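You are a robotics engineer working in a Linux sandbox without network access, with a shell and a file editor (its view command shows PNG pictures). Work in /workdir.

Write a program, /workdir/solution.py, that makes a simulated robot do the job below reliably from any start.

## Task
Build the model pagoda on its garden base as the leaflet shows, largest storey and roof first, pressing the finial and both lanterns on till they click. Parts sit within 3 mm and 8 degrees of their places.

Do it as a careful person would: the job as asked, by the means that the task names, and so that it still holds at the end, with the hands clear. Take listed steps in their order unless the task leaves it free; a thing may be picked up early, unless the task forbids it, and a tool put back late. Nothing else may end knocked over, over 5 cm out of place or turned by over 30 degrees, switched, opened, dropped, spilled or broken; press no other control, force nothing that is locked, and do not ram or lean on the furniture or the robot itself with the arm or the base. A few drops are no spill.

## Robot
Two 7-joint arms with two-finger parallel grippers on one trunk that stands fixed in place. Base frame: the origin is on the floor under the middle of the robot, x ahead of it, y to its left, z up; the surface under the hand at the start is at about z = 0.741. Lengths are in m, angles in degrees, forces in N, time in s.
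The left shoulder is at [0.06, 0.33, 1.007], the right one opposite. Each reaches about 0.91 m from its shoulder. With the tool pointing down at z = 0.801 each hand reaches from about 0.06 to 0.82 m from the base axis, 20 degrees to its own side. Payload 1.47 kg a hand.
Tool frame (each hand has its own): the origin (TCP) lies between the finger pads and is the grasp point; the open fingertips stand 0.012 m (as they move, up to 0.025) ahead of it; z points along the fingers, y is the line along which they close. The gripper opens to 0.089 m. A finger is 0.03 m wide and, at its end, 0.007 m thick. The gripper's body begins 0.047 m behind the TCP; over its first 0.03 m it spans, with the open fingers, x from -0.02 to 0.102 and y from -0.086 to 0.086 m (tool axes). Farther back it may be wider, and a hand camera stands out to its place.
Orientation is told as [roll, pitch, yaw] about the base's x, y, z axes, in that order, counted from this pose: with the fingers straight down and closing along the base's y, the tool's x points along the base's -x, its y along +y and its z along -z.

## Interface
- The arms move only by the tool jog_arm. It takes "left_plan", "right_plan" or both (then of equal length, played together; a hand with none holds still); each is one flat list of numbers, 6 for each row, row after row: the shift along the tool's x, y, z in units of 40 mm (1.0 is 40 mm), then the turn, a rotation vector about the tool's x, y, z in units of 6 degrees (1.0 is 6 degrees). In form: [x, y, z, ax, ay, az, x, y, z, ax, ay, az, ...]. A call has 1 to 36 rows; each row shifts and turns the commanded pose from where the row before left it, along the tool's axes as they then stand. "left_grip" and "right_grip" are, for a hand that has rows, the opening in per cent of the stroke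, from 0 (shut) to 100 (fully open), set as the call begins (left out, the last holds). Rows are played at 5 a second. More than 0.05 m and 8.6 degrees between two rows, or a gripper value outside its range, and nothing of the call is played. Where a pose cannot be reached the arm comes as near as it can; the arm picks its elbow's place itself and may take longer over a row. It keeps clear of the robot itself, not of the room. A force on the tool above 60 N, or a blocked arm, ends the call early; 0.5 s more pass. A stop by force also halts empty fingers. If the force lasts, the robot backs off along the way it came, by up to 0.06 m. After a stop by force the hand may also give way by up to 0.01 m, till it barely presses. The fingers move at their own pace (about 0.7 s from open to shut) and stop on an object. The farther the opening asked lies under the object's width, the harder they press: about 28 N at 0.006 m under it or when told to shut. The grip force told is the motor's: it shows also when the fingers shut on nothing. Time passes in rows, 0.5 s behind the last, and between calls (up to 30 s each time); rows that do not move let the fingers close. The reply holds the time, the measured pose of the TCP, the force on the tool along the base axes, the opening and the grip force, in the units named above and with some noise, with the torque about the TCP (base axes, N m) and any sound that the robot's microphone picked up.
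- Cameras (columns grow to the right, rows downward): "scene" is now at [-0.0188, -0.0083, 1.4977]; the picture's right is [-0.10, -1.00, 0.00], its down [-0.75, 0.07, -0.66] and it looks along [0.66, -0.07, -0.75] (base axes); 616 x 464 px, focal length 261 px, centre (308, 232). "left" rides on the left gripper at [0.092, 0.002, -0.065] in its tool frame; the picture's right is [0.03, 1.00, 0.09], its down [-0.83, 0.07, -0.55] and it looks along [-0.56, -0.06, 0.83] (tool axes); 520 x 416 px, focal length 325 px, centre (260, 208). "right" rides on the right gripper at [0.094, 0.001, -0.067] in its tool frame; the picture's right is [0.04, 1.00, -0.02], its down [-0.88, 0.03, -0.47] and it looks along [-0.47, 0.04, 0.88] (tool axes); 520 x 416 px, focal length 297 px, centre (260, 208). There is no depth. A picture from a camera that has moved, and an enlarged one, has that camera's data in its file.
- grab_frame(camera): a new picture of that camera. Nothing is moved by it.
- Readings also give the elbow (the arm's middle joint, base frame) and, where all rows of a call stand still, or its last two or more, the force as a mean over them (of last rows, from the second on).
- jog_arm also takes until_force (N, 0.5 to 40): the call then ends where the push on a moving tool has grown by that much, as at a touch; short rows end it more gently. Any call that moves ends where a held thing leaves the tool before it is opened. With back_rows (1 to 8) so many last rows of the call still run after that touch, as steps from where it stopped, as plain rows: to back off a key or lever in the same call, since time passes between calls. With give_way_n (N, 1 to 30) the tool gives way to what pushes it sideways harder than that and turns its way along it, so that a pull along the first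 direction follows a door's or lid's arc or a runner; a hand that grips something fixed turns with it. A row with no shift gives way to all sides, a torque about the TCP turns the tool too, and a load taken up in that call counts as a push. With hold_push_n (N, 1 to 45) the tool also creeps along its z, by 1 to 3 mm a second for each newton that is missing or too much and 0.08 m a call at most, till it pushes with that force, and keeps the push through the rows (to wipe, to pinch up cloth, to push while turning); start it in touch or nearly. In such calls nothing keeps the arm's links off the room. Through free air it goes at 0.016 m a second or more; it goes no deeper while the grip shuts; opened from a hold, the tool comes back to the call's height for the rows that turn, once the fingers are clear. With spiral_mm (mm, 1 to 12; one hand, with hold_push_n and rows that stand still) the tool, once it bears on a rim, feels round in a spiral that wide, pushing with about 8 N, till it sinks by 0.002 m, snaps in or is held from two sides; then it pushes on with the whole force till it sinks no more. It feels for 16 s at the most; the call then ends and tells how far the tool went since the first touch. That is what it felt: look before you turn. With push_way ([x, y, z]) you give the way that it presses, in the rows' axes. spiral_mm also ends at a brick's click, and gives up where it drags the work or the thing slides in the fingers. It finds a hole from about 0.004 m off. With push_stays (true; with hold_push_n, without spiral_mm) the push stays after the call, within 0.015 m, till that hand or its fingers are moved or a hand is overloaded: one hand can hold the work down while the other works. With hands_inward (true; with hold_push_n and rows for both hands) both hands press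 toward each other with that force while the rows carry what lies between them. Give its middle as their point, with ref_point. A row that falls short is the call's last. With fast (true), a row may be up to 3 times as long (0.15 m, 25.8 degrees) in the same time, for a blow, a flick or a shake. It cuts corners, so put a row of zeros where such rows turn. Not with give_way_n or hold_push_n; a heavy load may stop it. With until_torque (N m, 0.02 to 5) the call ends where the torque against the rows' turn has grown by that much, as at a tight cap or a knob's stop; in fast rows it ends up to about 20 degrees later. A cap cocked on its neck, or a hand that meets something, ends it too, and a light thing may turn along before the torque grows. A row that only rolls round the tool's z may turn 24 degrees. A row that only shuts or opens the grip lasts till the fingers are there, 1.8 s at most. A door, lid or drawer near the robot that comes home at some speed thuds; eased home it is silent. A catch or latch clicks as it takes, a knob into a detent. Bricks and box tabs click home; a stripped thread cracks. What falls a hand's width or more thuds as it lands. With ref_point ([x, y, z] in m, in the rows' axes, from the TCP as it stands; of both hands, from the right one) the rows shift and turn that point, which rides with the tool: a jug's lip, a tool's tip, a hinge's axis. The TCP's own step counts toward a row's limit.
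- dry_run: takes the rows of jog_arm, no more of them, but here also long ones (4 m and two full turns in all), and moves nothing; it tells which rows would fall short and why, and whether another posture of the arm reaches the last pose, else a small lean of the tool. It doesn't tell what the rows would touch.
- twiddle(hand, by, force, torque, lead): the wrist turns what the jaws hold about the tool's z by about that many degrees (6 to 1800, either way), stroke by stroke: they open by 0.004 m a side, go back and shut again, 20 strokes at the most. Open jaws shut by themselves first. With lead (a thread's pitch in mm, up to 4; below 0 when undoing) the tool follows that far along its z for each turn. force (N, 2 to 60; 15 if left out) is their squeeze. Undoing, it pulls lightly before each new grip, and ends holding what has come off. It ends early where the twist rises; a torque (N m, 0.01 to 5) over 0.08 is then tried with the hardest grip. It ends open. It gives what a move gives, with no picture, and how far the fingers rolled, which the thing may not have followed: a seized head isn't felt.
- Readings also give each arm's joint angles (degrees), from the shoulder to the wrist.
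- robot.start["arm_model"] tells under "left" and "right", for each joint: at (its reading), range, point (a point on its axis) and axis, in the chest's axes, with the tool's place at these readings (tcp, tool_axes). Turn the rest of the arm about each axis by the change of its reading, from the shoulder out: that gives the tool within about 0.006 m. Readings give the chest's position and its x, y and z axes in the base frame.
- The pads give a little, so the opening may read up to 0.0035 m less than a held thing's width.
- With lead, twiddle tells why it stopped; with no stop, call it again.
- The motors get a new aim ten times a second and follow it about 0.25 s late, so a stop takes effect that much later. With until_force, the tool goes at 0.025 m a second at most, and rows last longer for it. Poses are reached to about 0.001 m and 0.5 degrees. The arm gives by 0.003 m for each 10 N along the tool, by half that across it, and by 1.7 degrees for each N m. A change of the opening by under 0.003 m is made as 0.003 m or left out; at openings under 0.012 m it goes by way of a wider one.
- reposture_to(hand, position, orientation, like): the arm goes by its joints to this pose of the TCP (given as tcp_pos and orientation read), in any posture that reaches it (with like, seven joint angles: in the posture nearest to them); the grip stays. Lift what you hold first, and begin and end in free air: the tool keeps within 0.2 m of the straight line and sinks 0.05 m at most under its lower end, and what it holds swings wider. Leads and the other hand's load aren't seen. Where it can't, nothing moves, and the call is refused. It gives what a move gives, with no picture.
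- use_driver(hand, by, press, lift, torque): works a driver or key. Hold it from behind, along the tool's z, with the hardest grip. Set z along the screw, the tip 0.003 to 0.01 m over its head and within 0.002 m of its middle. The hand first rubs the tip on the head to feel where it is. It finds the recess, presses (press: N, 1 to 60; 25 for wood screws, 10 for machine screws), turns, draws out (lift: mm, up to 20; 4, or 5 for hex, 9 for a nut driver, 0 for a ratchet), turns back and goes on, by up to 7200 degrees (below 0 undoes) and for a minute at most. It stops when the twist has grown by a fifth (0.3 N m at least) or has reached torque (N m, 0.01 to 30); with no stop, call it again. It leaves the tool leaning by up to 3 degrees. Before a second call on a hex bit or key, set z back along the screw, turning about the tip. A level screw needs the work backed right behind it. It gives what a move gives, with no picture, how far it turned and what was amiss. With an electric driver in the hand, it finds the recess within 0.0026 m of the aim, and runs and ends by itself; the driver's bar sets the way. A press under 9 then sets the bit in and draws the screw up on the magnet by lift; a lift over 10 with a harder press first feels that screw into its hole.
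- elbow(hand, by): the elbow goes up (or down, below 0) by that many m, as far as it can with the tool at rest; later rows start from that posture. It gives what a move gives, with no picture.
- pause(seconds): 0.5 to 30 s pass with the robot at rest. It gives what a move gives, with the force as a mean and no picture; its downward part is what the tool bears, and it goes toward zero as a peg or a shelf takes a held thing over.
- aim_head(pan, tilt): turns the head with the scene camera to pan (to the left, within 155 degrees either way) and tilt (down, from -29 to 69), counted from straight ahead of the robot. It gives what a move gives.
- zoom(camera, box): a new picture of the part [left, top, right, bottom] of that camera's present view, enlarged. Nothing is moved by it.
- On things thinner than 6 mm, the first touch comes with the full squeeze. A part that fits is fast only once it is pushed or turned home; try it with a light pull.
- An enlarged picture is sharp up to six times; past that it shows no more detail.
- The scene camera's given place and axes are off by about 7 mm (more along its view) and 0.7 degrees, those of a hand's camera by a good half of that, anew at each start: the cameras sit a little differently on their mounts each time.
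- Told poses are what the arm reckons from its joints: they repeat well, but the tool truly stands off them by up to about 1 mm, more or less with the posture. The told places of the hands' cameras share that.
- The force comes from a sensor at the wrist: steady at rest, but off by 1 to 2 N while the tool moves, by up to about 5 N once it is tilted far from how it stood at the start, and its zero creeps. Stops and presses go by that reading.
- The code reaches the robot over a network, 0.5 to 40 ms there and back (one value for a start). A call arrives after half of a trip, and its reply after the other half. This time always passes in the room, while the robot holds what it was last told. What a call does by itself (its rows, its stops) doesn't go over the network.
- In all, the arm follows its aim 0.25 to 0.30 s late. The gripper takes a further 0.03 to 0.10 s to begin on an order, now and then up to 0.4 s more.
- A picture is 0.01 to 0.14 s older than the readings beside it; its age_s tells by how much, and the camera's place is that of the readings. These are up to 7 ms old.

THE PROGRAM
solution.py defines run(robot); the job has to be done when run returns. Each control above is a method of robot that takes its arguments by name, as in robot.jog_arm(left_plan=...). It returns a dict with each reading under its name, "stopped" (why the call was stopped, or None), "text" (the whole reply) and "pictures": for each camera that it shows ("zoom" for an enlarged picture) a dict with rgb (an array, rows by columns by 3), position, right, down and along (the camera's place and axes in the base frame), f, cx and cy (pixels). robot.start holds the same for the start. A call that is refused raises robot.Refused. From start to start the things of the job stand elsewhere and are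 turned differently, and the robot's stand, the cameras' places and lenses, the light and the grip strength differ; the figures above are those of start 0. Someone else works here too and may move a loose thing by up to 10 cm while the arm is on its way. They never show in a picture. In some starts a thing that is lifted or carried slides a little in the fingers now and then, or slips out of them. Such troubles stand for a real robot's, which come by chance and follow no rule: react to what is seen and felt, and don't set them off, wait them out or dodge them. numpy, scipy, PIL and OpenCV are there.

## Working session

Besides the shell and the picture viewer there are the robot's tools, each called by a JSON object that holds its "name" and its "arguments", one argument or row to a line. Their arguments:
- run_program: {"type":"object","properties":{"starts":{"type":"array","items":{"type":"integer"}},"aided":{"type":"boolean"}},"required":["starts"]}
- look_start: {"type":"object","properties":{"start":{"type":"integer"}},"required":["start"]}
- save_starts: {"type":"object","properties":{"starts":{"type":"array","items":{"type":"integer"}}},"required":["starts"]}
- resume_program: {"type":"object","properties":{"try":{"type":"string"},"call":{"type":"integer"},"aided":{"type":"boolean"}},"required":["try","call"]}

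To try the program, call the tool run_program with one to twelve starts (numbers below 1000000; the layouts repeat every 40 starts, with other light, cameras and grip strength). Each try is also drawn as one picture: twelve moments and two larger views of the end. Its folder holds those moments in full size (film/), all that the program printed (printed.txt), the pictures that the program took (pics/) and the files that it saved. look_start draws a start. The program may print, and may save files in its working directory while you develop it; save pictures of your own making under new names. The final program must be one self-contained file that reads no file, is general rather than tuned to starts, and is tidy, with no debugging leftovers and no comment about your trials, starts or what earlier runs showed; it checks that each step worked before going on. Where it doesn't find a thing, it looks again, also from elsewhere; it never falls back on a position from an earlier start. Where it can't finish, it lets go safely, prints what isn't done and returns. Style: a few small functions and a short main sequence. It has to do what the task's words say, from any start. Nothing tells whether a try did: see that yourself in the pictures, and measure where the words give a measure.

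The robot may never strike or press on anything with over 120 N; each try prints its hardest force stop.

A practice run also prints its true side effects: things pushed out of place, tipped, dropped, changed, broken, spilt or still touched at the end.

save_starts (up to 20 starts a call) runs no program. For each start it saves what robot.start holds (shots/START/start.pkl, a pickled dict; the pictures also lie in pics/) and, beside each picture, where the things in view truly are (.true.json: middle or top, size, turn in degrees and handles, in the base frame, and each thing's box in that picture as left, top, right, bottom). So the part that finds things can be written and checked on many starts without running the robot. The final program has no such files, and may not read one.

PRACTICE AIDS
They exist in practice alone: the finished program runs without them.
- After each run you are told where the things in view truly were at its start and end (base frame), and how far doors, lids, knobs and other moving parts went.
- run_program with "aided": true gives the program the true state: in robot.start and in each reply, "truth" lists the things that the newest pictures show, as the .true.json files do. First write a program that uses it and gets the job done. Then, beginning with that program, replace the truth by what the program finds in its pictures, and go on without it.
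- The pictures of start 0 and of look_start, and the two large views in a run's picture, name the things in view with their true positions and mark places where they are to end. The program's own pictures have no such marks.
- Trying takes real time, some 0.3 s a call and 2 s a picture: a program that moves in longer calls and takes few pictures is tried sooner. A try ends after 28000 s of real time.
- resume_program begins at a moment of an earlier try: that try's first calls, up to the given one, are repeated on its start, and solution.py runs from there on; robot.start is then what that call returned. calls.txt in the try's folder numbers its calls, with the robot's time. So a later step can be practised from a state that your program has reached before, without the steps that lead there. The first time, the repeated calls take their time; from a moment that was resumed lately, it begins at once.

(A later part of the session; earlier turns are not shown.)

```bash
cd /workdir && cat src/a_geometry.py src/b_shapes.py
```

```text
import contextlib
import copy
import functools
import heapq
import itertools
from dataclasses import dataclass, replace

import cv2
import numpy as np
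from scipy.spatial.transform import Rotation

MM = 0.001
UP = np.array([0.0, 0.0, 1.0])
HANDS = ("left", "right")
OPEN = 0.089


class Trouble(Exception):
    """A step did not work."""


# ---------------------------------------------------------------- poses (4 x 4 matrices)

def first(items):
    return items[0]


def unit(v):
    v = np.asarray(v, float)
    return v / np.maximum(np.linalg.norm(v, axis=-1, keepdims=True), 1e-12)


def frame(position=(0, 0, 0), axes=np.eye(3)):
    pose = np.eye(4)
    pose[:3, :3], pose[:3, 3] = axes, position
    return pose


def shift(x=0.0, y=0.0, z=0.0):
    return frame((x, y, z))


def turn(axis, degrees):
    i, j = {"x": (1, 2), "y": (2, 0), "z": (0, 1)}[axis]
    pose, angle = np.eye(4), np.radians(degrees)
    pose[i, i] = pose[j, j] = np.cos(angle)
    pose[j, i], pose[i, j] = np.sin(angle), -np.sin(angle)
    return pose


def twist(v):
    """The pose given by a shift and a rotation vector."""
    return frame(v[:3], Rotation.from_rotvec(v[3:6]).as_matrix())


def untwist(pose):
    return np.r_[pose[:3, 3], Rotation.from_matrix(pose[:3, :3]).as_rotvec()]


def inverse(pose):
    return frame(-pose[:3, :3].T @ pose[:3, 3], pose[:3, :3].T)


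def apply(pose, points):
    return np.asarray(points, float) @ pose[:3, :3].T + pose[:3, 3]


def blend(a, b, share):
    return a @ twist(untwist(inverse(a) @ b) * share)


def apart(a, b):
    """Distance and angle between two poses."""
    v = untwist(inverse(a) @ b)
    return np.linalg.norm(v[:3]), np.degrees(np.linalg.norm(v[3:]))


def angle(a, b):
    return np.degrees(np.arccos(np.clip(unit(a) @ unit(b), -1, 1)))


def bearing(v):
    return np.degrees(np.arctan2(v[1], v[0]))


def level(pose):
    return frame(pose[:3, 3]) @ turn("z", bearing(pose[:3, 0]))


def wrap(degrees, period=360.0):
    return (degrees + period / 2) % period - period / 2


# ---------------------------------------------------------------- meshes for seeing, boxes for keeping clear

class Mesh:
    """Coloured quadrilaterals with the edges between them; 'plain' faces only hide things."""

    def __init__(self, pieces, mm):
        points, faces, self.colours, lined = [], [], [], []
        for piece_points, piece_faces, colours, plain in pieces:
            faces += [[i + len(points) for i in face] for face in piece_faces]
            points += list(piece_points)
            self.colours += colours
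            lined += [not plain] * len(piece_faces)
        self.points, self.faces = np.array(points, float) * mm, np.array(faces)
        self.colours = np.array(self.colours)
        corners = self.points[self.faces]
        self.normals = unit(np.cross(corners[:, 2] - corners[:, 0], corners[:, 3] - corners[:, 1]))
        shared = {}
        for k in np.flatnonzero(lined):
            for i, j in zip(faces[k], np.roll(faces[k], 1)):
                if np.abs(self.points[i] - self.points[j]).max() > 1e-7:
                    shared.setdefault((min(i, j), max(i, j)), []).append(k)
        self.edges = np.array(list(shared)).reshape(-1, 2).astype(int)
        self.sides = np.array([(k[0], k[-1]) for k in shared.values()]).reshape(-1, 2).astype(int)
        a, b = self.sides.T
        self.border = a == b
        self.sharp = ((self.normals[a] * self.normals[b]).sum(1) < 0.8) | (self.colours[a] != self.colours[b])
        self.low, self.high = self.points.min(0), self.points.max(0)


def lathe(profile, colours, sides=4, at=(0, 0), stretch=0.0):
    """Sweeps (radius, height) pairs round a square or a circle, which may be stretched along x."""
    phase = (np.arange(sides) + 0.5) * 2 * np.pi / sides
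    ring = np.c_[np.cos(phase), np.sin(phase)] * (2 ** 0.5 if sides == 4 else 1.002)
    points = [(at[0] + r * x + stretch * np.sign(x), at[1] + r * y, z) for r, z in profile for x, y in ring]
    faces = [[k * sides + i, k * sides + (i + 1) % sides, (k + 1) * sides + (i + 1) % sides, (k + 1) * sides + i]
             for k in range(len(profile) - 1) for i in range(sides)]
    return points, faces, list(np.repeat(np.broadcast_to(colours, len(profile) - 1), sides)), False


def patch(corners, colour, plain=False):
    return corners, [[0, 1, 2, 3]], [colour], plain


def box(x, y, z):
    """A box between these limits (mm; one number means either way), as the map from a cube."""
    limits = np.array([(-v, v) if np.isscalar(v) else sorted(v) for v in (x, y, z)]) * MM
    return frame(limits.mean(1), np.diag(np.ptp(limits, axis=1) / 2))


def box_faces(boxes):
    points, faces = lathe([(1, -1), (1, 1)], "any")[:2]
    cube = np.array(points)[faces + [[3, 2, 1, 0], [4, 5, 6, 7]]]
    return np.concatenate([apply(one, cube) for one in boxes])


def clearances(moving, fixed, most=20 * MM):
    """For each set of moving boxes and each fixed box, the gap between them (below 0: they overlap)."""
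    offsets = moving[:, :, None, :3, 3] - fixed[:, :3, 3]
    spans = np.abs(moving[..., :3, :3]).sum(-1)[:, :, None] + np.abs(fixed[:, :3, :3]).sum(-1)
    k, a, b = np.nonzero((np.abs(offsets) - spans < most).all(-1))
    edges = np.concatenate([moving[k, a, :3, :3], fixed[b, :3, :3]], 2)
    ways = unit(edges.transpose(0, 2, 1))
    ways = np.concatenate([ways, unit(np.cross(ways[:, :3, None], ways[:, None, 3:]).reshape(-1, 9, 3) + 1e-9)], 1)
    gaps = np.abs(ways @ offsets[k, a, b, :, None])[..., 0] - np.abs(ways @ edges).sum(2)
    result = np.full((len(moving), len(fixed)), most)
    np.minimum.at(result, (k, b), gaps.max(1))
    return result
# ---------------------------------------------------------------- the kit (mm at nominal size, from each foot up)

ROUND = 30


@dataclass
class Shape:
    pieces: list
    boxes: list
    colour: str = "any"
    period: int = 360      # it looks the same after a turn by so many degrees
    bands: tuple = ()      # where it can be gripped: (width, length, lowest, highest[, frame])
    seat: float = 0.0      # the height at which it bears the next part
    entry: float = 0.0     # how far above the seat that part first meets it
    leans: tuple = (0,)    # how far its axis leans in each way that it can rest


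def tiers(*steps):
    """Stacked square boxes, each given by its half width and its top."""
    return [box(half, half, (low, high)) for (half, high), (_, low) in zip(steps, ((0, 0),) + steps)]


def by_the_ends(length):
    return length, 0, 0, 0, shift(z=length / 2 * MM) @ turn("x", 90)


def storey(half, height):
    top = height + 5.85
    walls = lathe([(5.25, 0), (half - 0.8, 0), (half, 0.8), (half, height), (9.35, height), (9.35, top - 1.2),
                   (8.15, top), (6.45, top), (5.25, top - 1.2), (5.25, 0)], ["orange"] * 4 + ["wood"] * 4 + ["any"])
    columns, rows = ((-0.843, -0.414), (-0.3, 0.3), (0.414, 0.843)), ((0.752, 0.928), (0.194, 0.667), (0.119, 0.66))
    panels = [(*columns[k], *rows[0], "white") for k in range(3)] + [(*columns[k], *rows[1], "white") for k in (0, 2)]
    painted = [patch(apply(turn("z", side), np.array([(1, a, c), (1, b, c), (1, b, d), (1, a, d)])
                           * (half + 0.08, half, height)), colour)
               for a, b, c, d, colour in panels + [(*columns[1], *rows[2], "any")] for side in range(0, 360, 90)]
    return Shape([walls, *painted], tiers((half, height), (9.35, top)), "orange", 90,
                 ((2 * half, 2 * half, 0, height),), height, 5.9, (0, 90))


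def roof(eave, held, colour):
    rim, inner = held + 3.5, held + 0.45
    profile = [(9.7, 0), (eave - 0.3, 0), (eave, 3.2), (rim, 13.65), (rim, 20.15), (inner + 1.2, 20.15), (inner, 18.9),
               (inner, 11.5), (9.7, 11.5), (9.7, 0)]
    colours = ["any", "any", "slate"] + [colour] * 4 + ["slate", "any"]
    return Shape([lathe(profile, colours)], tiers((eave, 8.5), ((eave + rim) / 2, 13.3), (rim, 20.15)), "slate", 90,
                 ((2 * rim, 2 * rim, 13.6, 20.15),), 11.5, 8.65)


def stair():
    side = [(10.56, 0.8), (-10.56, 0.8), (-10.56, 5.7), (-5.25, 5.7), (-5.25, 9.6), (0, 9.6), (0, 13.4), (10.56, 13.4)]
    steps = ([(x, y, z) for x, z in side for y in (-14.4, 14.4)],
             [[i + 1, i, (i + 2) % 16, (i + 3) % 16] for i in range(0, 16, 2)], ["stone"] * 8, False)
    flanks = [patch([(a, 14.4 * s, 0), (b, 14.4 * s, 0), (b, 14.4 * s, z), (a, 14.4 * s, z)][::-s], "stone", True)
              for s in (-1, 1) for (a, z), (b, _) in zip(side[2::2], side[3::2])]
    return Shape([steps, *flanks], [box(10.6, 14.4, (0, 13.4))], "stone", 360, ((28.8, 16, 0, 11), (21.1, 28, 1, 5.7, turn("z", 90))))


def lantern():
    profile = [(3.1, 0), (8.65, 0), (8.65, 7.7), (4.3, 9.6), (4.3, 16.3), (7.7, 18.25), (7.7, 20.2), (5.8, 20.2),
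               (5.8, 26.85), (10.1, 26.85), (10.1, 28.35), (2.9, 32.65), (2.9, 34.55), (0.55, 37.5), (0, 37.5)]
    return Shape([lathe(profile, ["stone"] * 7 + ["any"] + ["stone"] * 6, 20)], tiers((9.2, 31), (3, 37.5)),
                 "stone", ROUND, ((20.2, 0, 26, 29), (17.3, 0, 0, 7.7), by_the_ends(37.5)), leans=(0, 86))


def block():
    profile = [(4, 0), (10.75, 0), (11.52, 0.8), (11.52, 11.55), (2.8, 11.55), (2.8, 1.1), (4, 0)]
    return Shape([lathe(profile, "gold")], tiers((11.52, 11.55)), "gold", 90, ((23.05, 23, 0, 11.5),), 11.55)


def ringed_spire():
    profile = [(2.8, 0), (8.65, 0), (8.65, 1.9), (4.5, 5.75), (4.5, 8), (7.85, 8), (7.85, 9.45), (6.3, 34.9),
               (6.3, 36.3), (4.5, 36.3), (4.5, 38.4), (2.8, 38.4), (2.8, 0)]
    colours = ["gold"] * 5 + ["any", "gold", "any"] + ["gold"] * 3 + ["any"]
    return Shape([lathe(profile, colours, 20)], tiers((8.65, 5), (7.4, 30), (6.2, 36.3), (4.5, 38.4)), "gold", ROUND,
                 ((14.4, 0, 8, 36), by_the_ends(38.4)), 38.4, leans=(0, 94))


def finial():
    profile = [(2.8, 0), (6.7, 0), (6.7, 8.65), (3.85, 10.55), (6.5, 14.4), (5.75, 18.25), (3.2, 21.2), (0.6, 24), (0, 24)]
    return Shape([lathe(profile, "gold", 20)], tiers((6.7, 20), (4, 24)), "gold", ROUND, ((13.4, 0, 0, 8.65), by_the_ends(24)),
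                 leans=(0, 92))


def pillar():
    profile = [(0, 0), (4.8, 0), (4.8, 205), (2.2, 205), (2.2, 263), (0, 263)]
    return Shape([lathe(profile, ["wood"] * 3 + ["gold"] * 2, 20)], tiers((4.8, 205), (2.2, 263)), "gold", ROUND,
                 ((4.4, 0, 225, 263),))


def holder():
    return Shape([lathe([(19, 0), (19, 28), (5.6, 28), (5.6, 0)], "wood")], tiers((19, 28)), "wood", 90)


def garden_base():
    rounding = [(66.8 + 2.1 * np.cos(a), 8 + 2.1 * np.sin(a)) for a in np.radians([0, 30, 60, 90])]
    ground = lathe([(68.9, 1.5), *rounding, (65.25, 10.1), (65.25, 13.44), (0, 13.44)], ["any"] * 6 + ["gravel"],
                   at=(-21.1, 0), stretch=12.45)
    plinth = lathe([(36.46, 13.44), (36.46, 24.96), (29.74, 24.96), (29.74, 26.9), (26.5, 26.9), (25.3, 25.7),
                    (25.3, 24.96), (6.5, 24.96), (5.24, 23.75), (5.24, 13.44)], ["stone"] * 8 + ["any"])
    pegs = [lathe([(2.82, 13.44), (2.82, 18.25), (1.8, 19.2), (0, 19.2)], "any", 16, (-81.5, y)) for y in (-48, 48)]
    recess = patch([(-58.65, -14.9, 13.5), (-36.5, -14.9, 13.5), (-36.5, 14.9, 13.5), (-58.65, 14.9, 13.5)], "any")
    boxes = [box((-102.5, 60.3), 69, (0, 13.44)), box(36.5, 36.5, (0, 25)), box(30, 30, (0, 26.9)),
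             box((-85, -78), (45, 51), (0, 19.2)), box((-85, -78), (-51, -45), (0, 19.2))]
    return Shape([ground, plinth, *pegs, recess], boxes, "gravel", 360, (), 24.96, 2)


def cutting_mat():
    top = patch([(-114.3, -416, 0), (114.3, -416, 0), (114.3, 416, 0), (-114.3, 416, 0)], "any")
    return Shape([top], [box(114.5, 416.5, (-50, 0))])


def surroundings():
    """The desk, the leaflet and room for the desk's other things, counted from the garden base."""
    boxes = [box((-200, 460), 900, (-700, -7)), box((-460, -200), 900, (-700, -35)),
             shift(0.1035, 0, -0.007) @ turn("y", 26) @ box((0, 150), (-495, -15), (-20, 310)),
             box((100, 190), (-60, 900), (-7, 22)), box((190, 460), 900, (-7, 150)), box((390, 460), 900, (0, 900)),
             box((-45, 90), (475, 900), (-7, 80)), box((-30, 80), (500, 900), (-7, 115)),
             box((-140, 190), (-900, -550), (-7, 40)),
             box((-460, 460), (-900, -780), (-700, 900)), box((-200, 460), (-900, -630), (220, 900))]
    return Shape([patch([(-200, -900, -7), (460, -900, -7), (460, 900, -7), (-200, 900, -7)], "any")], boxes)


def unexplored():
    """Room for the loose parts while none has been found."""
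    return np.array([box(200, 550, (0, 55)), box((-10, 90), (-440, -330), (0, 290))])


def kit():
    """The parts in the leaflet's order."""
    halves, heights = (24.96, 22.56, 20.16, 17.76, 15.36, 11.52), (32.64, 25.92, 25.92, 25.92, 25.92)
    shapes = {"left lantern": lantern(), "right lantern": lantern(), "stair": stair()}
    for k in range(5):
        shapes[f"storey {k + 1}"] = storey(halves[k], heights[k])
        shapes[f"roof {k + 1}"] = roof(49.9 - 3.84 * k, halves[k + 1], "red" if k < 4 else "gold")
    return {**shapes, "pillar": pillar(), "spire block": block(), "ringed spire": ringed_spire(), "finial": finial()}


class Thing:
    """A shape at its true size, and where it is."""

    def __init__(self, name, shape, scale=1.0, pose=None):
        self.name, self.shape, self.pose, self.mm = name, shape, pose, scale * MM
        self.mesh = Mesh(shape.pieces, self.mm)
        self.boxes = np.diag([scale, scale, scale, 1]) @ np.array(shape.boxes)
        self.middle = (self.mesh.low + self.mesh.high) / 2
        self.radius = np.linalg.norm(self.mesh.points - self.middle, axis=1).max()
        self.long = self.mesh.high[2] > 0.1

    def centre(self):
        return apply(self.pose, self.middle)

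    def points(self):
        return apply(self.pose, self.mesh.points)

    def faces(self):
        return self.points()[self.mesh.faces]

    def top(self):
        return apply(self.pose, UP * self.mesh.high)

    def handle(self):
        """Centre and radius of the thing, or of its upper end if it is long."""
        return (self.top() - 0.035 * self.pose[:3, 2], 0.04) if self.long else (self.centre(), self.radius)

    def at(self, pose):
        twin = copy.copy(self)
        twin.pose = pose
        return twin
```

```bash
cd /workdir && cat src/c_vision.py src/c_vmatch.py src/d_kinematics.py
```

```text
# ---------------------------------------------------------------- pictures and edge fitting

class View:
    """A picture with its camera's pose, and the faces of whatever may hide things in it."""

    def __init__(self, rgb, pose, f, centre, white, covers):
        self.rgb, self.pose, self.f, self.centre, self.white, self.covers = rgb, pose, f, centre, white, covers
        self.size = np.array(rgb.shape[1::-1])

    def tones(self):
        return cv2.GaussianBlur(np.sqrt(self.rgb.astype(np.float32) + 12) * 20, (0, 0), 0.8)

    def project(self, points):
        p = apply(inverse(self.pose), points)
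        return self.centre + self.f * p[..., :2] / np.maximum(p[..., 2:], 1e-3)

    def rays(self, pixels):
        d = (np.asarray(pixels, float) - self.centre) / self.f
        return np.concatenate([d, np.ones_like(d[..., :1])], -1) @ self.pose[:3, :3].T

    def on_level(self, pixels, height):
        d = self.rays(pixels)
        return self.pose[:3, 3] + d * (height - self.pose[2, 3]) / np.minimum(d[..., 2:], -1e-3)

    def inside(self, pixels, margin=3):
        return ((pixels >= margin) & (pixels <= self.size - 1 - margin)).all(-1)

    def pixel_size(self, point):
        return np.maximum(apply(inverse(self.pose), point)[..., 2], 0.02) / self.f

    def crop(self, point, pixel_size, half):
        """The part of the view round a point, with pixels of the given size there."""
        factor, middle = self.pixel_size(point) / pixel_size, self.project(point)
        side = int(round((2 * half + 1) / factor))
        factor = (2 * half + 1) / side
        rgb = cv2.resize(cv2.getRectSubPix(self.rgb, (side, side), tuple(middle)), (2 * half + 1,) * 2,
                         interpolation=cv2.INTER_AREA if factor < 1 else cv2.INTER_CUBIC)
        return View(rgb, self.pose, self.f * factor, half + (self.centre - middle) * factor, self.white, self.covers)


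def sample(image, pixels):
    flat = np.asarray(pixels, np.float32).reshape(len(pixels), -1, 2)
    values = cv2.remap(image, flat, None, cv2.INTER_LINEAR, borderMode=cv2.BORDER_REPLICATE)
    return values.reshape(np.shape(pixels)[:-1] + image.shape[2:])


def first_hit(quads, rays):
    """Depth and index of the nearest quadrilateral that each ray meets from its front (camera frame, z = 1)."""
    depth, index = np.full(len(rays), np.inf), np.full(len(rays), -1)
    normals = np.cross(quads[:, 2] - quads[:, 0], quads[:, 3] - quads[:, 1])
    offsets = (normals * quads.mean(1)).sum(1)
    flat = quads[..., :2] / np.maximum(quads[..., 2:], 1e-3)
    near = np.flatnonzero((offsets < 0) & (quads[..., 2].max(1) > 0.01)
                          & (flat.max(1) >= rays[:, :2].min(0, initial=9)).all(1)
                          & (flat.min(1) <= rays[:, :2].max(0, initial=-9)).all(1))
    if len(near):
        walls = np.cross(quads[near], np.roll(quads[near], -1, 1))
        within = np.logical_and.reduce([rays @ walls[:, k].T <= 1e-15 for k in range(4)])
        ray, face = np.nonzero(within)
        face = near[face]
        hits = offsets[face] / np.minimum((normals[face] * rays[ray]).sum(1), -1e-15)
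        order = np.argsort(-hits)
        depth[ray[order]], index[ray[order]] = hits[order], face[order]
    return depth, index


def seen_from(view, points, quads, slack):
    """Which of the points (base frame) no quadrilateral hides."""
    to_camera = inverse(view.pose)
    p = apply(to_camera, points)
    return first_hit(apply(to_camera, quads), p / np.maximum(p[:, 2:], 1e-3))[0] > p[:, 2] - slack


def outline(view, thing, covers=(), count=400):
    """Points on the edges that the view shows of a thing, and the edges' directions, in the thing's frame."""
    mesh, points = thing.mesh, thing.points()
    eye = apply(inverse(thing.pose), view.pose[:3, 3])
    a, b = ((mesh.normals * (eye - mesh.points[mesh.faces[:, 0]])).sum(1) > 0)[mesh.sides.T]
    edges = mesh.edges[(a != b) | ((mesh.sharp | mesh.border) & a)]
    ends = view.project(points)[edges]
    run = np.r_[0, np.cumsum(np.minimum(np.linalg.norm(ends[:, 1] - ends[:, 0], axis=1), 2000) + 1e-9)]
    spacing = max(2.0, run[-1] / count / 10)
    stops = np.arange(0.7, run[-1], spacing)
    k = np.searchsorted(run, stops) - 1
    begin, end = mesh.points[edges[k].T]
    spots = begin + (end - begin) * ((stops - run[k]) / (run[k + 1] - run[k]))[:, None]
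    placed = apply(thing.pose, spots)
    pixels = view.project(placed)
    keep = view.inside(pixels)
    strides = np.linalg.norm(pixels - np.roll(pixels, 1, 0), axis=1).clip(0, spacing) * keep
    keep &= np.diff(np.cumsum(strides) // max(1.9, strides.sum() / count), prepend=0) > 0
    for quads, slack in ((points[mesh.faces], 0.4 * MM), (covers, 1.0 * MM)):
        if len(quads):
            keep[keep] = seen_from(view, placed[keep], quads, slack)
    return spots[keep], unit(end - begin)[keep]


def across(view, pose, points, tangents):
    """Pixels of edge points, and the directions across the edges in the picture."""
    pixels = view.project(apply(pose, points))
    along = unit(view.project(apply(pose, points + tangents * 1e-4)) - pixels)
    return pixels, along[:, ::-1] * (1, -1)


def edge_offsets(view, pixels, normals, reach):
    """How far along each normal an edge lies that agrees with the others (pixels), and how clear it is (0 to 1)."""
    steps = np.arange(-int(reach) - 3, int(reach) + 4)
    sideways = normals[:, ::-1] * (1, -1)
    grid = (pixels[:, None, None] + steps[:, None, None] * normals[:, None, None]
            + np.array([-3, -1.5, 0, 1.5, 3])[:, None] * sideways[:, None, None])
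    tones = sample(view.tones, grid)
    slope = np.linalg.norm((tones[:, 2:] - tones[:, :-2]).mean(2), axis=2) / 2
    skew = np.linalg.norm(tones[:, 1:-1, 3] - tones[:, 1:-1, 1], axis=2) / 3
    before, here, after = slope[:, :-2], slope[:, 1:-1], slope[:, 2:]
    clear = here ** 2 / (here ** 2 + 9 + 6 * skew[:, 1:-1] ** 2) * ((here >= before) & (here > after))
    places = steps[2:-2] + np.clip(0.5 * (after - before) / np.maximum(2 * here - before - after, 1e-6), -1, 1)
    rows, shifts = np.arange(len(pixels)), ball(reach, max(1, reach / 10))[:, :2]
    votes = cv2.GaussianBlur(clear, (5, 1), 1)[rows, np.round(shifts @ normals.T).astype(int) - steps[2]].sum(1)
    common = normals @ shifts[(votes * np.exp(-0.15 * (shifts ** 2).sum(1) / reach ** 2)).argmax()]
    best = (clear * here ** 0.4 / (1 + ((places - common[:, None]) / (1 + 0.3 * reach)) ** 2) ** 2).argmax(1)
    return places[rows, best], clear[rows, best]


class Sighting:
    """The picture's edges that lie nearest to a thing's outline."""

    def __init__(self, view, thing, others, reach):
        self.view, self.thing = view, thing
        self.points, tangents = outline(view, thing, covers_of(view, thing, others))
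        pixels, self.normals = across(view, thing.pose, self.points, tangents)
        self.sizes = view.pixel_size(apply(thing.pose, self.points))
        self.reach, offsets, self.clear = 2.0, np.zeros(0), np.zeros(0)
        if len(pixels):
            self.reach = max(2.0, reach / np.median(self.sizes))
            offsets, self.clear = edge_offsets(view, pixels, self.normals, self.reach)
        self.found = pixels + self.normals * offsets[:, None]
        self.weights = self.clear / (0.16 + (0.1 * MM / self.sizes) ** 2) * 30 / (30 + len(pixels))

    def misses(self):
        return ((self.view.project(apply(self.thing.pose, self.points)) - self.found) * self.normals).sum(1)


def covers_of(view, thing, others):
    """The faces, of the robot and of other things, that lie near the line of sight to a thing."""
    eye, centre = view.pose[:3, 3], thing.centre()
    near = [other.faces() for other in others if other.mesh is not thing.mesh and other.pose is not None
            and np.linalg.norm(np.cross(other.centre() - eye, unit(centre - eye))) < other.radius + thing.radius]
    return np.concatenate([view.covers] + near)


def adjust(arrange, x, spreads, sightings, tolerance=0.3):
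    """One robust least-squares step; arrange(x) puts things and cameras in place, x is 0 within its spreads."""
    def misses(values):
        arrange(values)
        return np.concatenate([sighting.misses() for sighting in sightings])

    now, step, eye = misses(x), np.zeros(len(x)), np.eye(len(x))
    slopes = np.array([(misses(x + row * spreads * 1e-3) - now) * 1e3 for row in eye])
    weights = np.concatenate([sighting.weights for sighting in sightings])
    widths = np.concatenate([np.full(len(s.points), s.reach * tolerance) for s in sightings])
    for k in range(6):
        trusted = slopes * weights / (1 + ((now + step @ slopes) / widths / (2 if k < 2 else 1)) ** 2) ** 2
        step = -np.linalg.solve(trusted @ slopes.T + eye, trusted @ now + x / spreads)
    arrange(x + step * spreads)
    return x + step * spreads


def fit(freedoms, views, others=()):
    """Moves things onto their edges in the views; each has a pivot and six spreads (mm, degrees) about it.
    The views may shift a little too, and are returned so."""
    things, views = [thing for thing, _, _ in freedoms], [copy.copy(view) for view in views if view.tones.size]
    poses, eyes = [thing.pose for thing in things], [view.pose for view in views]
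    spreads = np.concatenate([np.r_[np.multiply(s[:3], MM), np.radians(s[3:])] for _, _, s in freedoms]
                             + [np.full(3 * len(views), 0.5 * MM)])

    def arrange(x):
        for (thing, pivot, _), pose, motion in zip(freedoms, poses, x[:6 * len(things)].reshape(-1, 6)):
            thing.pose = pivot @ twist(motion) @ np.linalg.solve(pivot, pose)
        for view, eye, offset in zip(views, eyes, x[6 * len(things):].reshape(-1, 3)):
            view.pose = frame(offset) @ eye

    x = np.zeros(len(spreads))
    for reach in (3, 3, 2, 1.5, 1, 0.7, 0.5):
        x = adjust(arrange, x, spreads, [Sighting(view, thing, [*things, *others], reach * MM)
                                         for view in views for thing in things])
    return views
# ---------------------------------------------------------------- recognising things

# Colours against the plinth's grey: log red/green, log blue/green, log brightness, then the spread of each.
PALETTE = {
    "orange": (0.7, -0.2, -0.42, 0.15, 0.3, 0.5), "red": (0.7, -0.1, -0.55, 0.17, 0.25, 0.5),
    "gold": (0.24, -1.0, -0.55, 0.16, 0.36, 0.65), "wood": (0.26, -0.4, -0.15, 0.1, 0.16, 0.45),
    "stone": (0, -0.01, -0.25, 0.07, 0.07, 0.5), "slate": (-0.03, 0.05, -0.75, 0.07, 0.07, 0.3),
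    "gravel": (0.03, -0.07, 0.12, 0.1, 0.1, 0.4), "white": (0.07, -0.1, -0.45, 0.14, 0.1, 0.5)}
WAYS = 8


def greenish(rgb):
    return (rgb[..., 1] > 1.15 * rgb[..., 0] + 5) & (rgb[..., 1] > 0.9 * rgb[..., 2])


def hues(view, rgb):
    red, green, blue = np.moveaxis(np.log(rgb / view.white + 0.05).astype(np.float32), -1, 0)
    return np.stack([red - green, blue - green, (red + green) / 2], -1)


def likeness(view, rgb, colours):
    """How well each pixel suits each of the colours (0 to 1)."""
    palette = np.float32([PALETTE[colour] for colour in colours])
    return 1 / (1 + ((((hues(view, rgb)[..., None, :] - palette[:, :3]) / palette[:, 3:]) ** 2).sum(-1) / 5) ** 2)


def edge_strengths(image):
    """Per pixel: how clear an edge runs there in each direction (0 to 1)."""
    dx, dy = (np.atleast_3d(cv2.Sobel(image, -1, k, 1 - k, scale=1 / 8)) for k in (1, 0))
    xx, xy, yy = ((a * b).sum(2, keepdims=True) for a, b in ((dx, dx), (dx, dy), (dy, dy)))
    cos, sin = (f(np.arange(WAYS, dtype=np.float32) * np.pi / WAYS) for f in (np.cos, np.sin))
    slope = xx * cos ** 2 + 2 * xy * cos * sin + yy * sin ** 2
    return slope / (slope + 14 + 10 * (xx + yy - slope))


def evidence(view, colours, main):
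    """Per pixel: edges, of the picture or of its patches of the main colour; then the likeness to each colour."""
    tints = likeness(view, view.rgb, colours)
    patches = cv2.morphologyEx(tints[..., colours.index(main)], cv2.MORPH_CLOSE, np.ones((5, 5)))
    edges = np.maximum(edge_strengths(view.tones), edge_strengths(cv2.GaussianBlur(patches ** 2 * 45, (0, 0), 1.0)))
    return np.concatenate([edges, tints], 2)


def template(view, thing, covers, colours):
    """Where in the view's evidence to look up the thing: its edges (kinds 0 to 3, by direction), its colours (4),
    and its main colour round about it (5)."""
    pixels, normals = across(view, thing.pose, *outline(view, thing, covers, 150))
    ways = np.round(np.arctan2(normals[:, 1], normals[:, 0]) / np.pi * WAYS) % WAYS
    corners = view.project(thing.points())
    grid = np.stack(np.meshgrid(*np.linspace(corners.min(0) - 4, corners.max(0) + 4, 12).T), -1).reshape(-1, 2)
    grid = grid[view.inside(grid)]
    faces = first_hit(apply(inverse(view.pose), np.concatenate([thing.faces(), covers])),
                      np.c_[(grid - view.centre) / view.f, np.ones(len(grid))])[1]
    names = np.r_[thing.mesh.colours, ["any"] * len(covers) + [thing.shape.colour]][faces]
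    spots = np.c_[grid, WAYS + np.searchsorted(colours, names), 4 + (faces < 0)]
    return np.r_[np.c_[pixels, ways, ways // 2], spots[names != "any"]]


def match(thing, views, poses, offsets, pixel_size, others=()):
    """Of these poses, each shifted by any of the offsets, the one that the views bear out best, with its score."""
    centre, colours = apply(poses[0], thing.middle), sorted(set(thing.mesh.colours) - {"any"})
    half = int(1.5 * (thing.radius + np.linalg.norm(offsets, axis=1).max()) / pixel_size) + 8
    strides = np.array([1, 2 * half + 1]) * (WAYS + len(colours))
    sums, counts = np.zeros((len(poses), 6, len(offsets))), np.zeros((len(poses), 6, 1))
    for view in views:
        if view.inside(view.project(apply(poses[0], thing.mesh.points))).mean() > 0.15:
            crop = view.crop(centre, pixel_size, half)
            table = evidence(crop, colours, thing.shape.colour).ravel()
            covers = covers_of(crop, thing.at(poses[0]), others)
            moves, back = np.unique(np.round(crop.project(centre + offsets) - half) @ strides, return_inverse=True)
            for k, pose in enumerate(poses):
                spots = template(crop, thing.at(pose), covers, colours)
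                spots = spots[view.inside((spots[:, :2] - crop.centre) * view.f / crop.f + view.centre)]
                places = (np.round(spots[:, :2]) @ strides + spots[:, 2])[:, None] + moves
                kinds = np.float32(spots[:, 3] == np.arange(6)[:, None])
                sums[k] += (kinds @ table.take(places.astype(int), mode="clip"))[:, back]
                counts[k] += kinds.sum(1, keepdims=True)
    shares, weights = (sums + 0.6) / (counts + 4), np.sqrt(counts[:, :4] + 4)
    edges = np.exp((np.log(shares[:, :4]) * weights).sum(1) / weights.sum(1))
    scores = edges * np.sqrt(shares[:, 4] * (1 - 0.95 * shares[:, 5] ** 2))
    k, j = np.unravel_index(scores.argmax(), scores.shape)
    MARK(edges[k, j], shares[k, 4, j], shares[k, 5, j])
    return scores[k, j], frame(offsets[j]) @ poses[k]


def certainty(thing, views, others=()):
    return match(thing, views, [thing.pose], np.zeros((1, 3)), min(0.65 * MM, thing.radius / 30), others)[0]


def ball(radius, step, rise=0.0):
    """Offsets on a grid, out to the radius sideways and to the rise up and down."""
    flat, tall = (np.arange(-int(r / step), int(r / step) + 1) * step for r in (radius, rise))
    grid = np.stack(np.meshgrid(flat, flat, tall), -1).reshape(-1, 3)
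    return grid[np.hypot(*grid.T[:2]) <= radius * 1.01]


def about(thing, motion):
    """The thing's pose after a turn about its centre, in the base frame's axes."""
    return frame(thing.centre()) @ motion @ frame(-thing.centre()) @ thing.pose
# ---------------------------------------------------------------- arm kinematics

def attitude(heading, tilt=0.0):
    """Tool axes with the camera's side toward the heading and the fingers leaning that way from straight down."""
    return turn("z", heading) @ turn("y", -tilt) @ turn("x", 180)


class Kinematics:
    """Forward and inverse kinematics of one arm, for many postures at a time (degrees)."""

    def __init__(self, model, chest):
        self.axes = unit(np.array(model["axis"]) @ chest[:3, :3].T)
        self.points = apply(chest, model["point"])
        self.tool = chest @ frame(model["tcp"], Rotation.from_matrix(np.array(model["tool_axes"]).T).as_matrix())
        self.points, self.axes, self.tool = (v[0] for v in self.chain(-np.array([model["at"]])))
        self.sense = np.sign(self.axes[0, 2])
        self.low = np.maximum(np.array(model["range"])[:, 0] + 6, [-110, -70, -75, 32, -100, -86, -180])
        self.high = np.minimum(np.array(model["range"])[:, 1] - 6, [110, 110, 75, 168, 100, 125, 180])

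    def chain(self, joints):
        """Places and axes of the joints, and the tool's pose."""
        pose, points, axes = np.tile(np.eye(4), (len(joints), 1, 1)), [], []
        for axis, point, angles in zip(self.axes, self.points, np.radians(joints).T):
            points.append(pose[:, :3, :3] @ point + pose[:, :3, 3])
            axes.append(pose[:, :3, :3] @ axis)
            step = np.tile(np.eye(4), (len(joints), 1, 1))
            step[:, :3, :3] = Rotation.from_rotvec(angles[:, None] * axis).as_matrix()
            step[:, :3, 3] = point - step[:, :3, :3] @ point
            pose = pose @ step
        return np.stack(points, 1), np.stack(axes, 1), pose @ self.tool

    def easy_posture(self, poses):
        """A posture with the elbow up and the wrist untwisted that roughly suits each pose."""
        reach = poses[:, :3, 3] - 0.25 * poses[:, :3, 2] - self.points[0]
        outward = np.degrees(np.arctan2(reach[:, 1], reach[:, 0]))
        heading = np.degrees(np.arctan2(poses[:, 0, 1], -poses[:, 1, 1]))
        lean = np.degrees(np.arctan2((poses[:, :2, 2] * unit(reach[:, :2])).sum(1), -poses[:, 2, 2]))
        joints = np.tile([0.0, 25, 0, 90, 0, 65, 0], (len(poses), 1))
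        joints[:, 0], joints[:, 6] = self.sense * outward, self.sense * wrap(outward - heading)
        joints[:, 5] -= lean
        return joints

    def solve(self, poses, seeds=None):
        """Postures that reach the poses, and whether each does."""
        poses = np.array(poses)
        wished = self.easy_posture(poses) if seeds is None else np.array(np.broadcast_to(seeds, (len(poses), 7)))
        joints, stiffness = np.clip(wished, self.low, self.high), np.array([0.5, 0, 1, 0, 0.6, 0, 0])
        for pull in [3e-3] * 10 + [3e-4] * 6 + [0] * 8:
            points, axes, tool = self.chain(joints)
            turns = Rotation.from_matrix(poses[:, :3, :3] @ tool[:, :3, :3].transpose(0, 2, 1)).as_rotvec()
            miss = np.c_[poses[:, :3, 3] - tool[:, :3, 3], 0.3 * turns]
            jacobian = np.concatenate([np.cross(axes, tool[:, None, :3, 3] - points), 0.3 * axes], 2)
            normal = jacobian @ jacobian.transpose(0, 2, 1) + np.diag(pull * stiffness + pull / 3 + 2e-5)
            drive = jacobian @ miss[..., None] + (pull * stiffness * np.radians(wished - joints))[..., None]
            step = np.degrees(np.linalg.solve(normal, drive)[..., 0])
            joints = np.clip(joints + step / np.maximum(1, np.abs(step).max(1, keepdims=True) / 25),
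                             self.low, self.high)
        return joints, np.linalg.norm(miss, axis=1) < 0.5 * MM

    def link_boxes(self, joints):
        """Boxes round the upper arm, the elbow and the forearm, and the tool's pose."""
        points, axes, tool = self.chain(joints)
        axes, boxes = axes * np.sign(self.axes.sum(1))[:, None], []
        for at, along, hinge, size in ((2, 2, 3, box(65, 80, (-330, 0))), (3, 4, 3, box((-130, 65), 105, 70)),
                                       (5, 4, 5, box(50, 70, (-342, 45)))):
            pose = np.tile(np.eye(4), (len(tool), 1, 1))
            pose[:, :3] = np.stack([np.cross(axes[:, hinge], axes[:, along]), axes[:, hinge], axes[:, along],
                                    points[:, at]], 2)
            boxes.append(pose @ size)
        return np.stack(boxes, 1), tool

    def room(self, joints):
        """How far each joint is from its limits; the elbow's last degrees hardly add to the reach."""
        return np.minimum(joints - self.low - (0, 0, 0, 9, 0, 0, 0), self.high - joints)

    def strain(self, joints):
        """How awkward postures are: near a joint's limit, or with the wrist twisted."""
        return 0.6 * np.exp(-self.room(joints) / 8).sum(1) + (joints[:, 4] / 130) ** 2 + (joints[:, 6] / 230) ** 2


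def fingertips(width):
    """How far the fingertips stand ahead of the TCP at this opening."""
    return np.sqrt(0.055 ** 2 - (width / 2 - 0.009) ** 2) - 0.03004


def hand_boxes(width):
    """The fingers, gripper, camera and wrist in the tool frame."""
    y, tip = width / 2 / MM, fingertips(width) / MM
    finger = [(15.5, y, y + 7.2, tip - 41, tip), (8.5, y + 7, y + 13.5, tip - 41, tip - 6),
              (15, y + 1, y + 19, tip - 54, tip - 39), (12, y + 13, y + 34, -48, tip - 48),
              (13, y + 28, min(88, y + 50), -75, tip - 57)]
    body = [box(24, 54, (-75, -45)), box(33, 55, (-115, -72)), box(46, 52, (-295, -112)),
            box((-62, -30), 24, (-124, -79)), box((72, 115), 19, (-104, -61)), box((30, 80), 9, (-132, -86))]
    return np.array([box(x, (side * a, side * b), (c, d)) for x, a, b, c, d in finger for side in (-1, 1)] + body)
```

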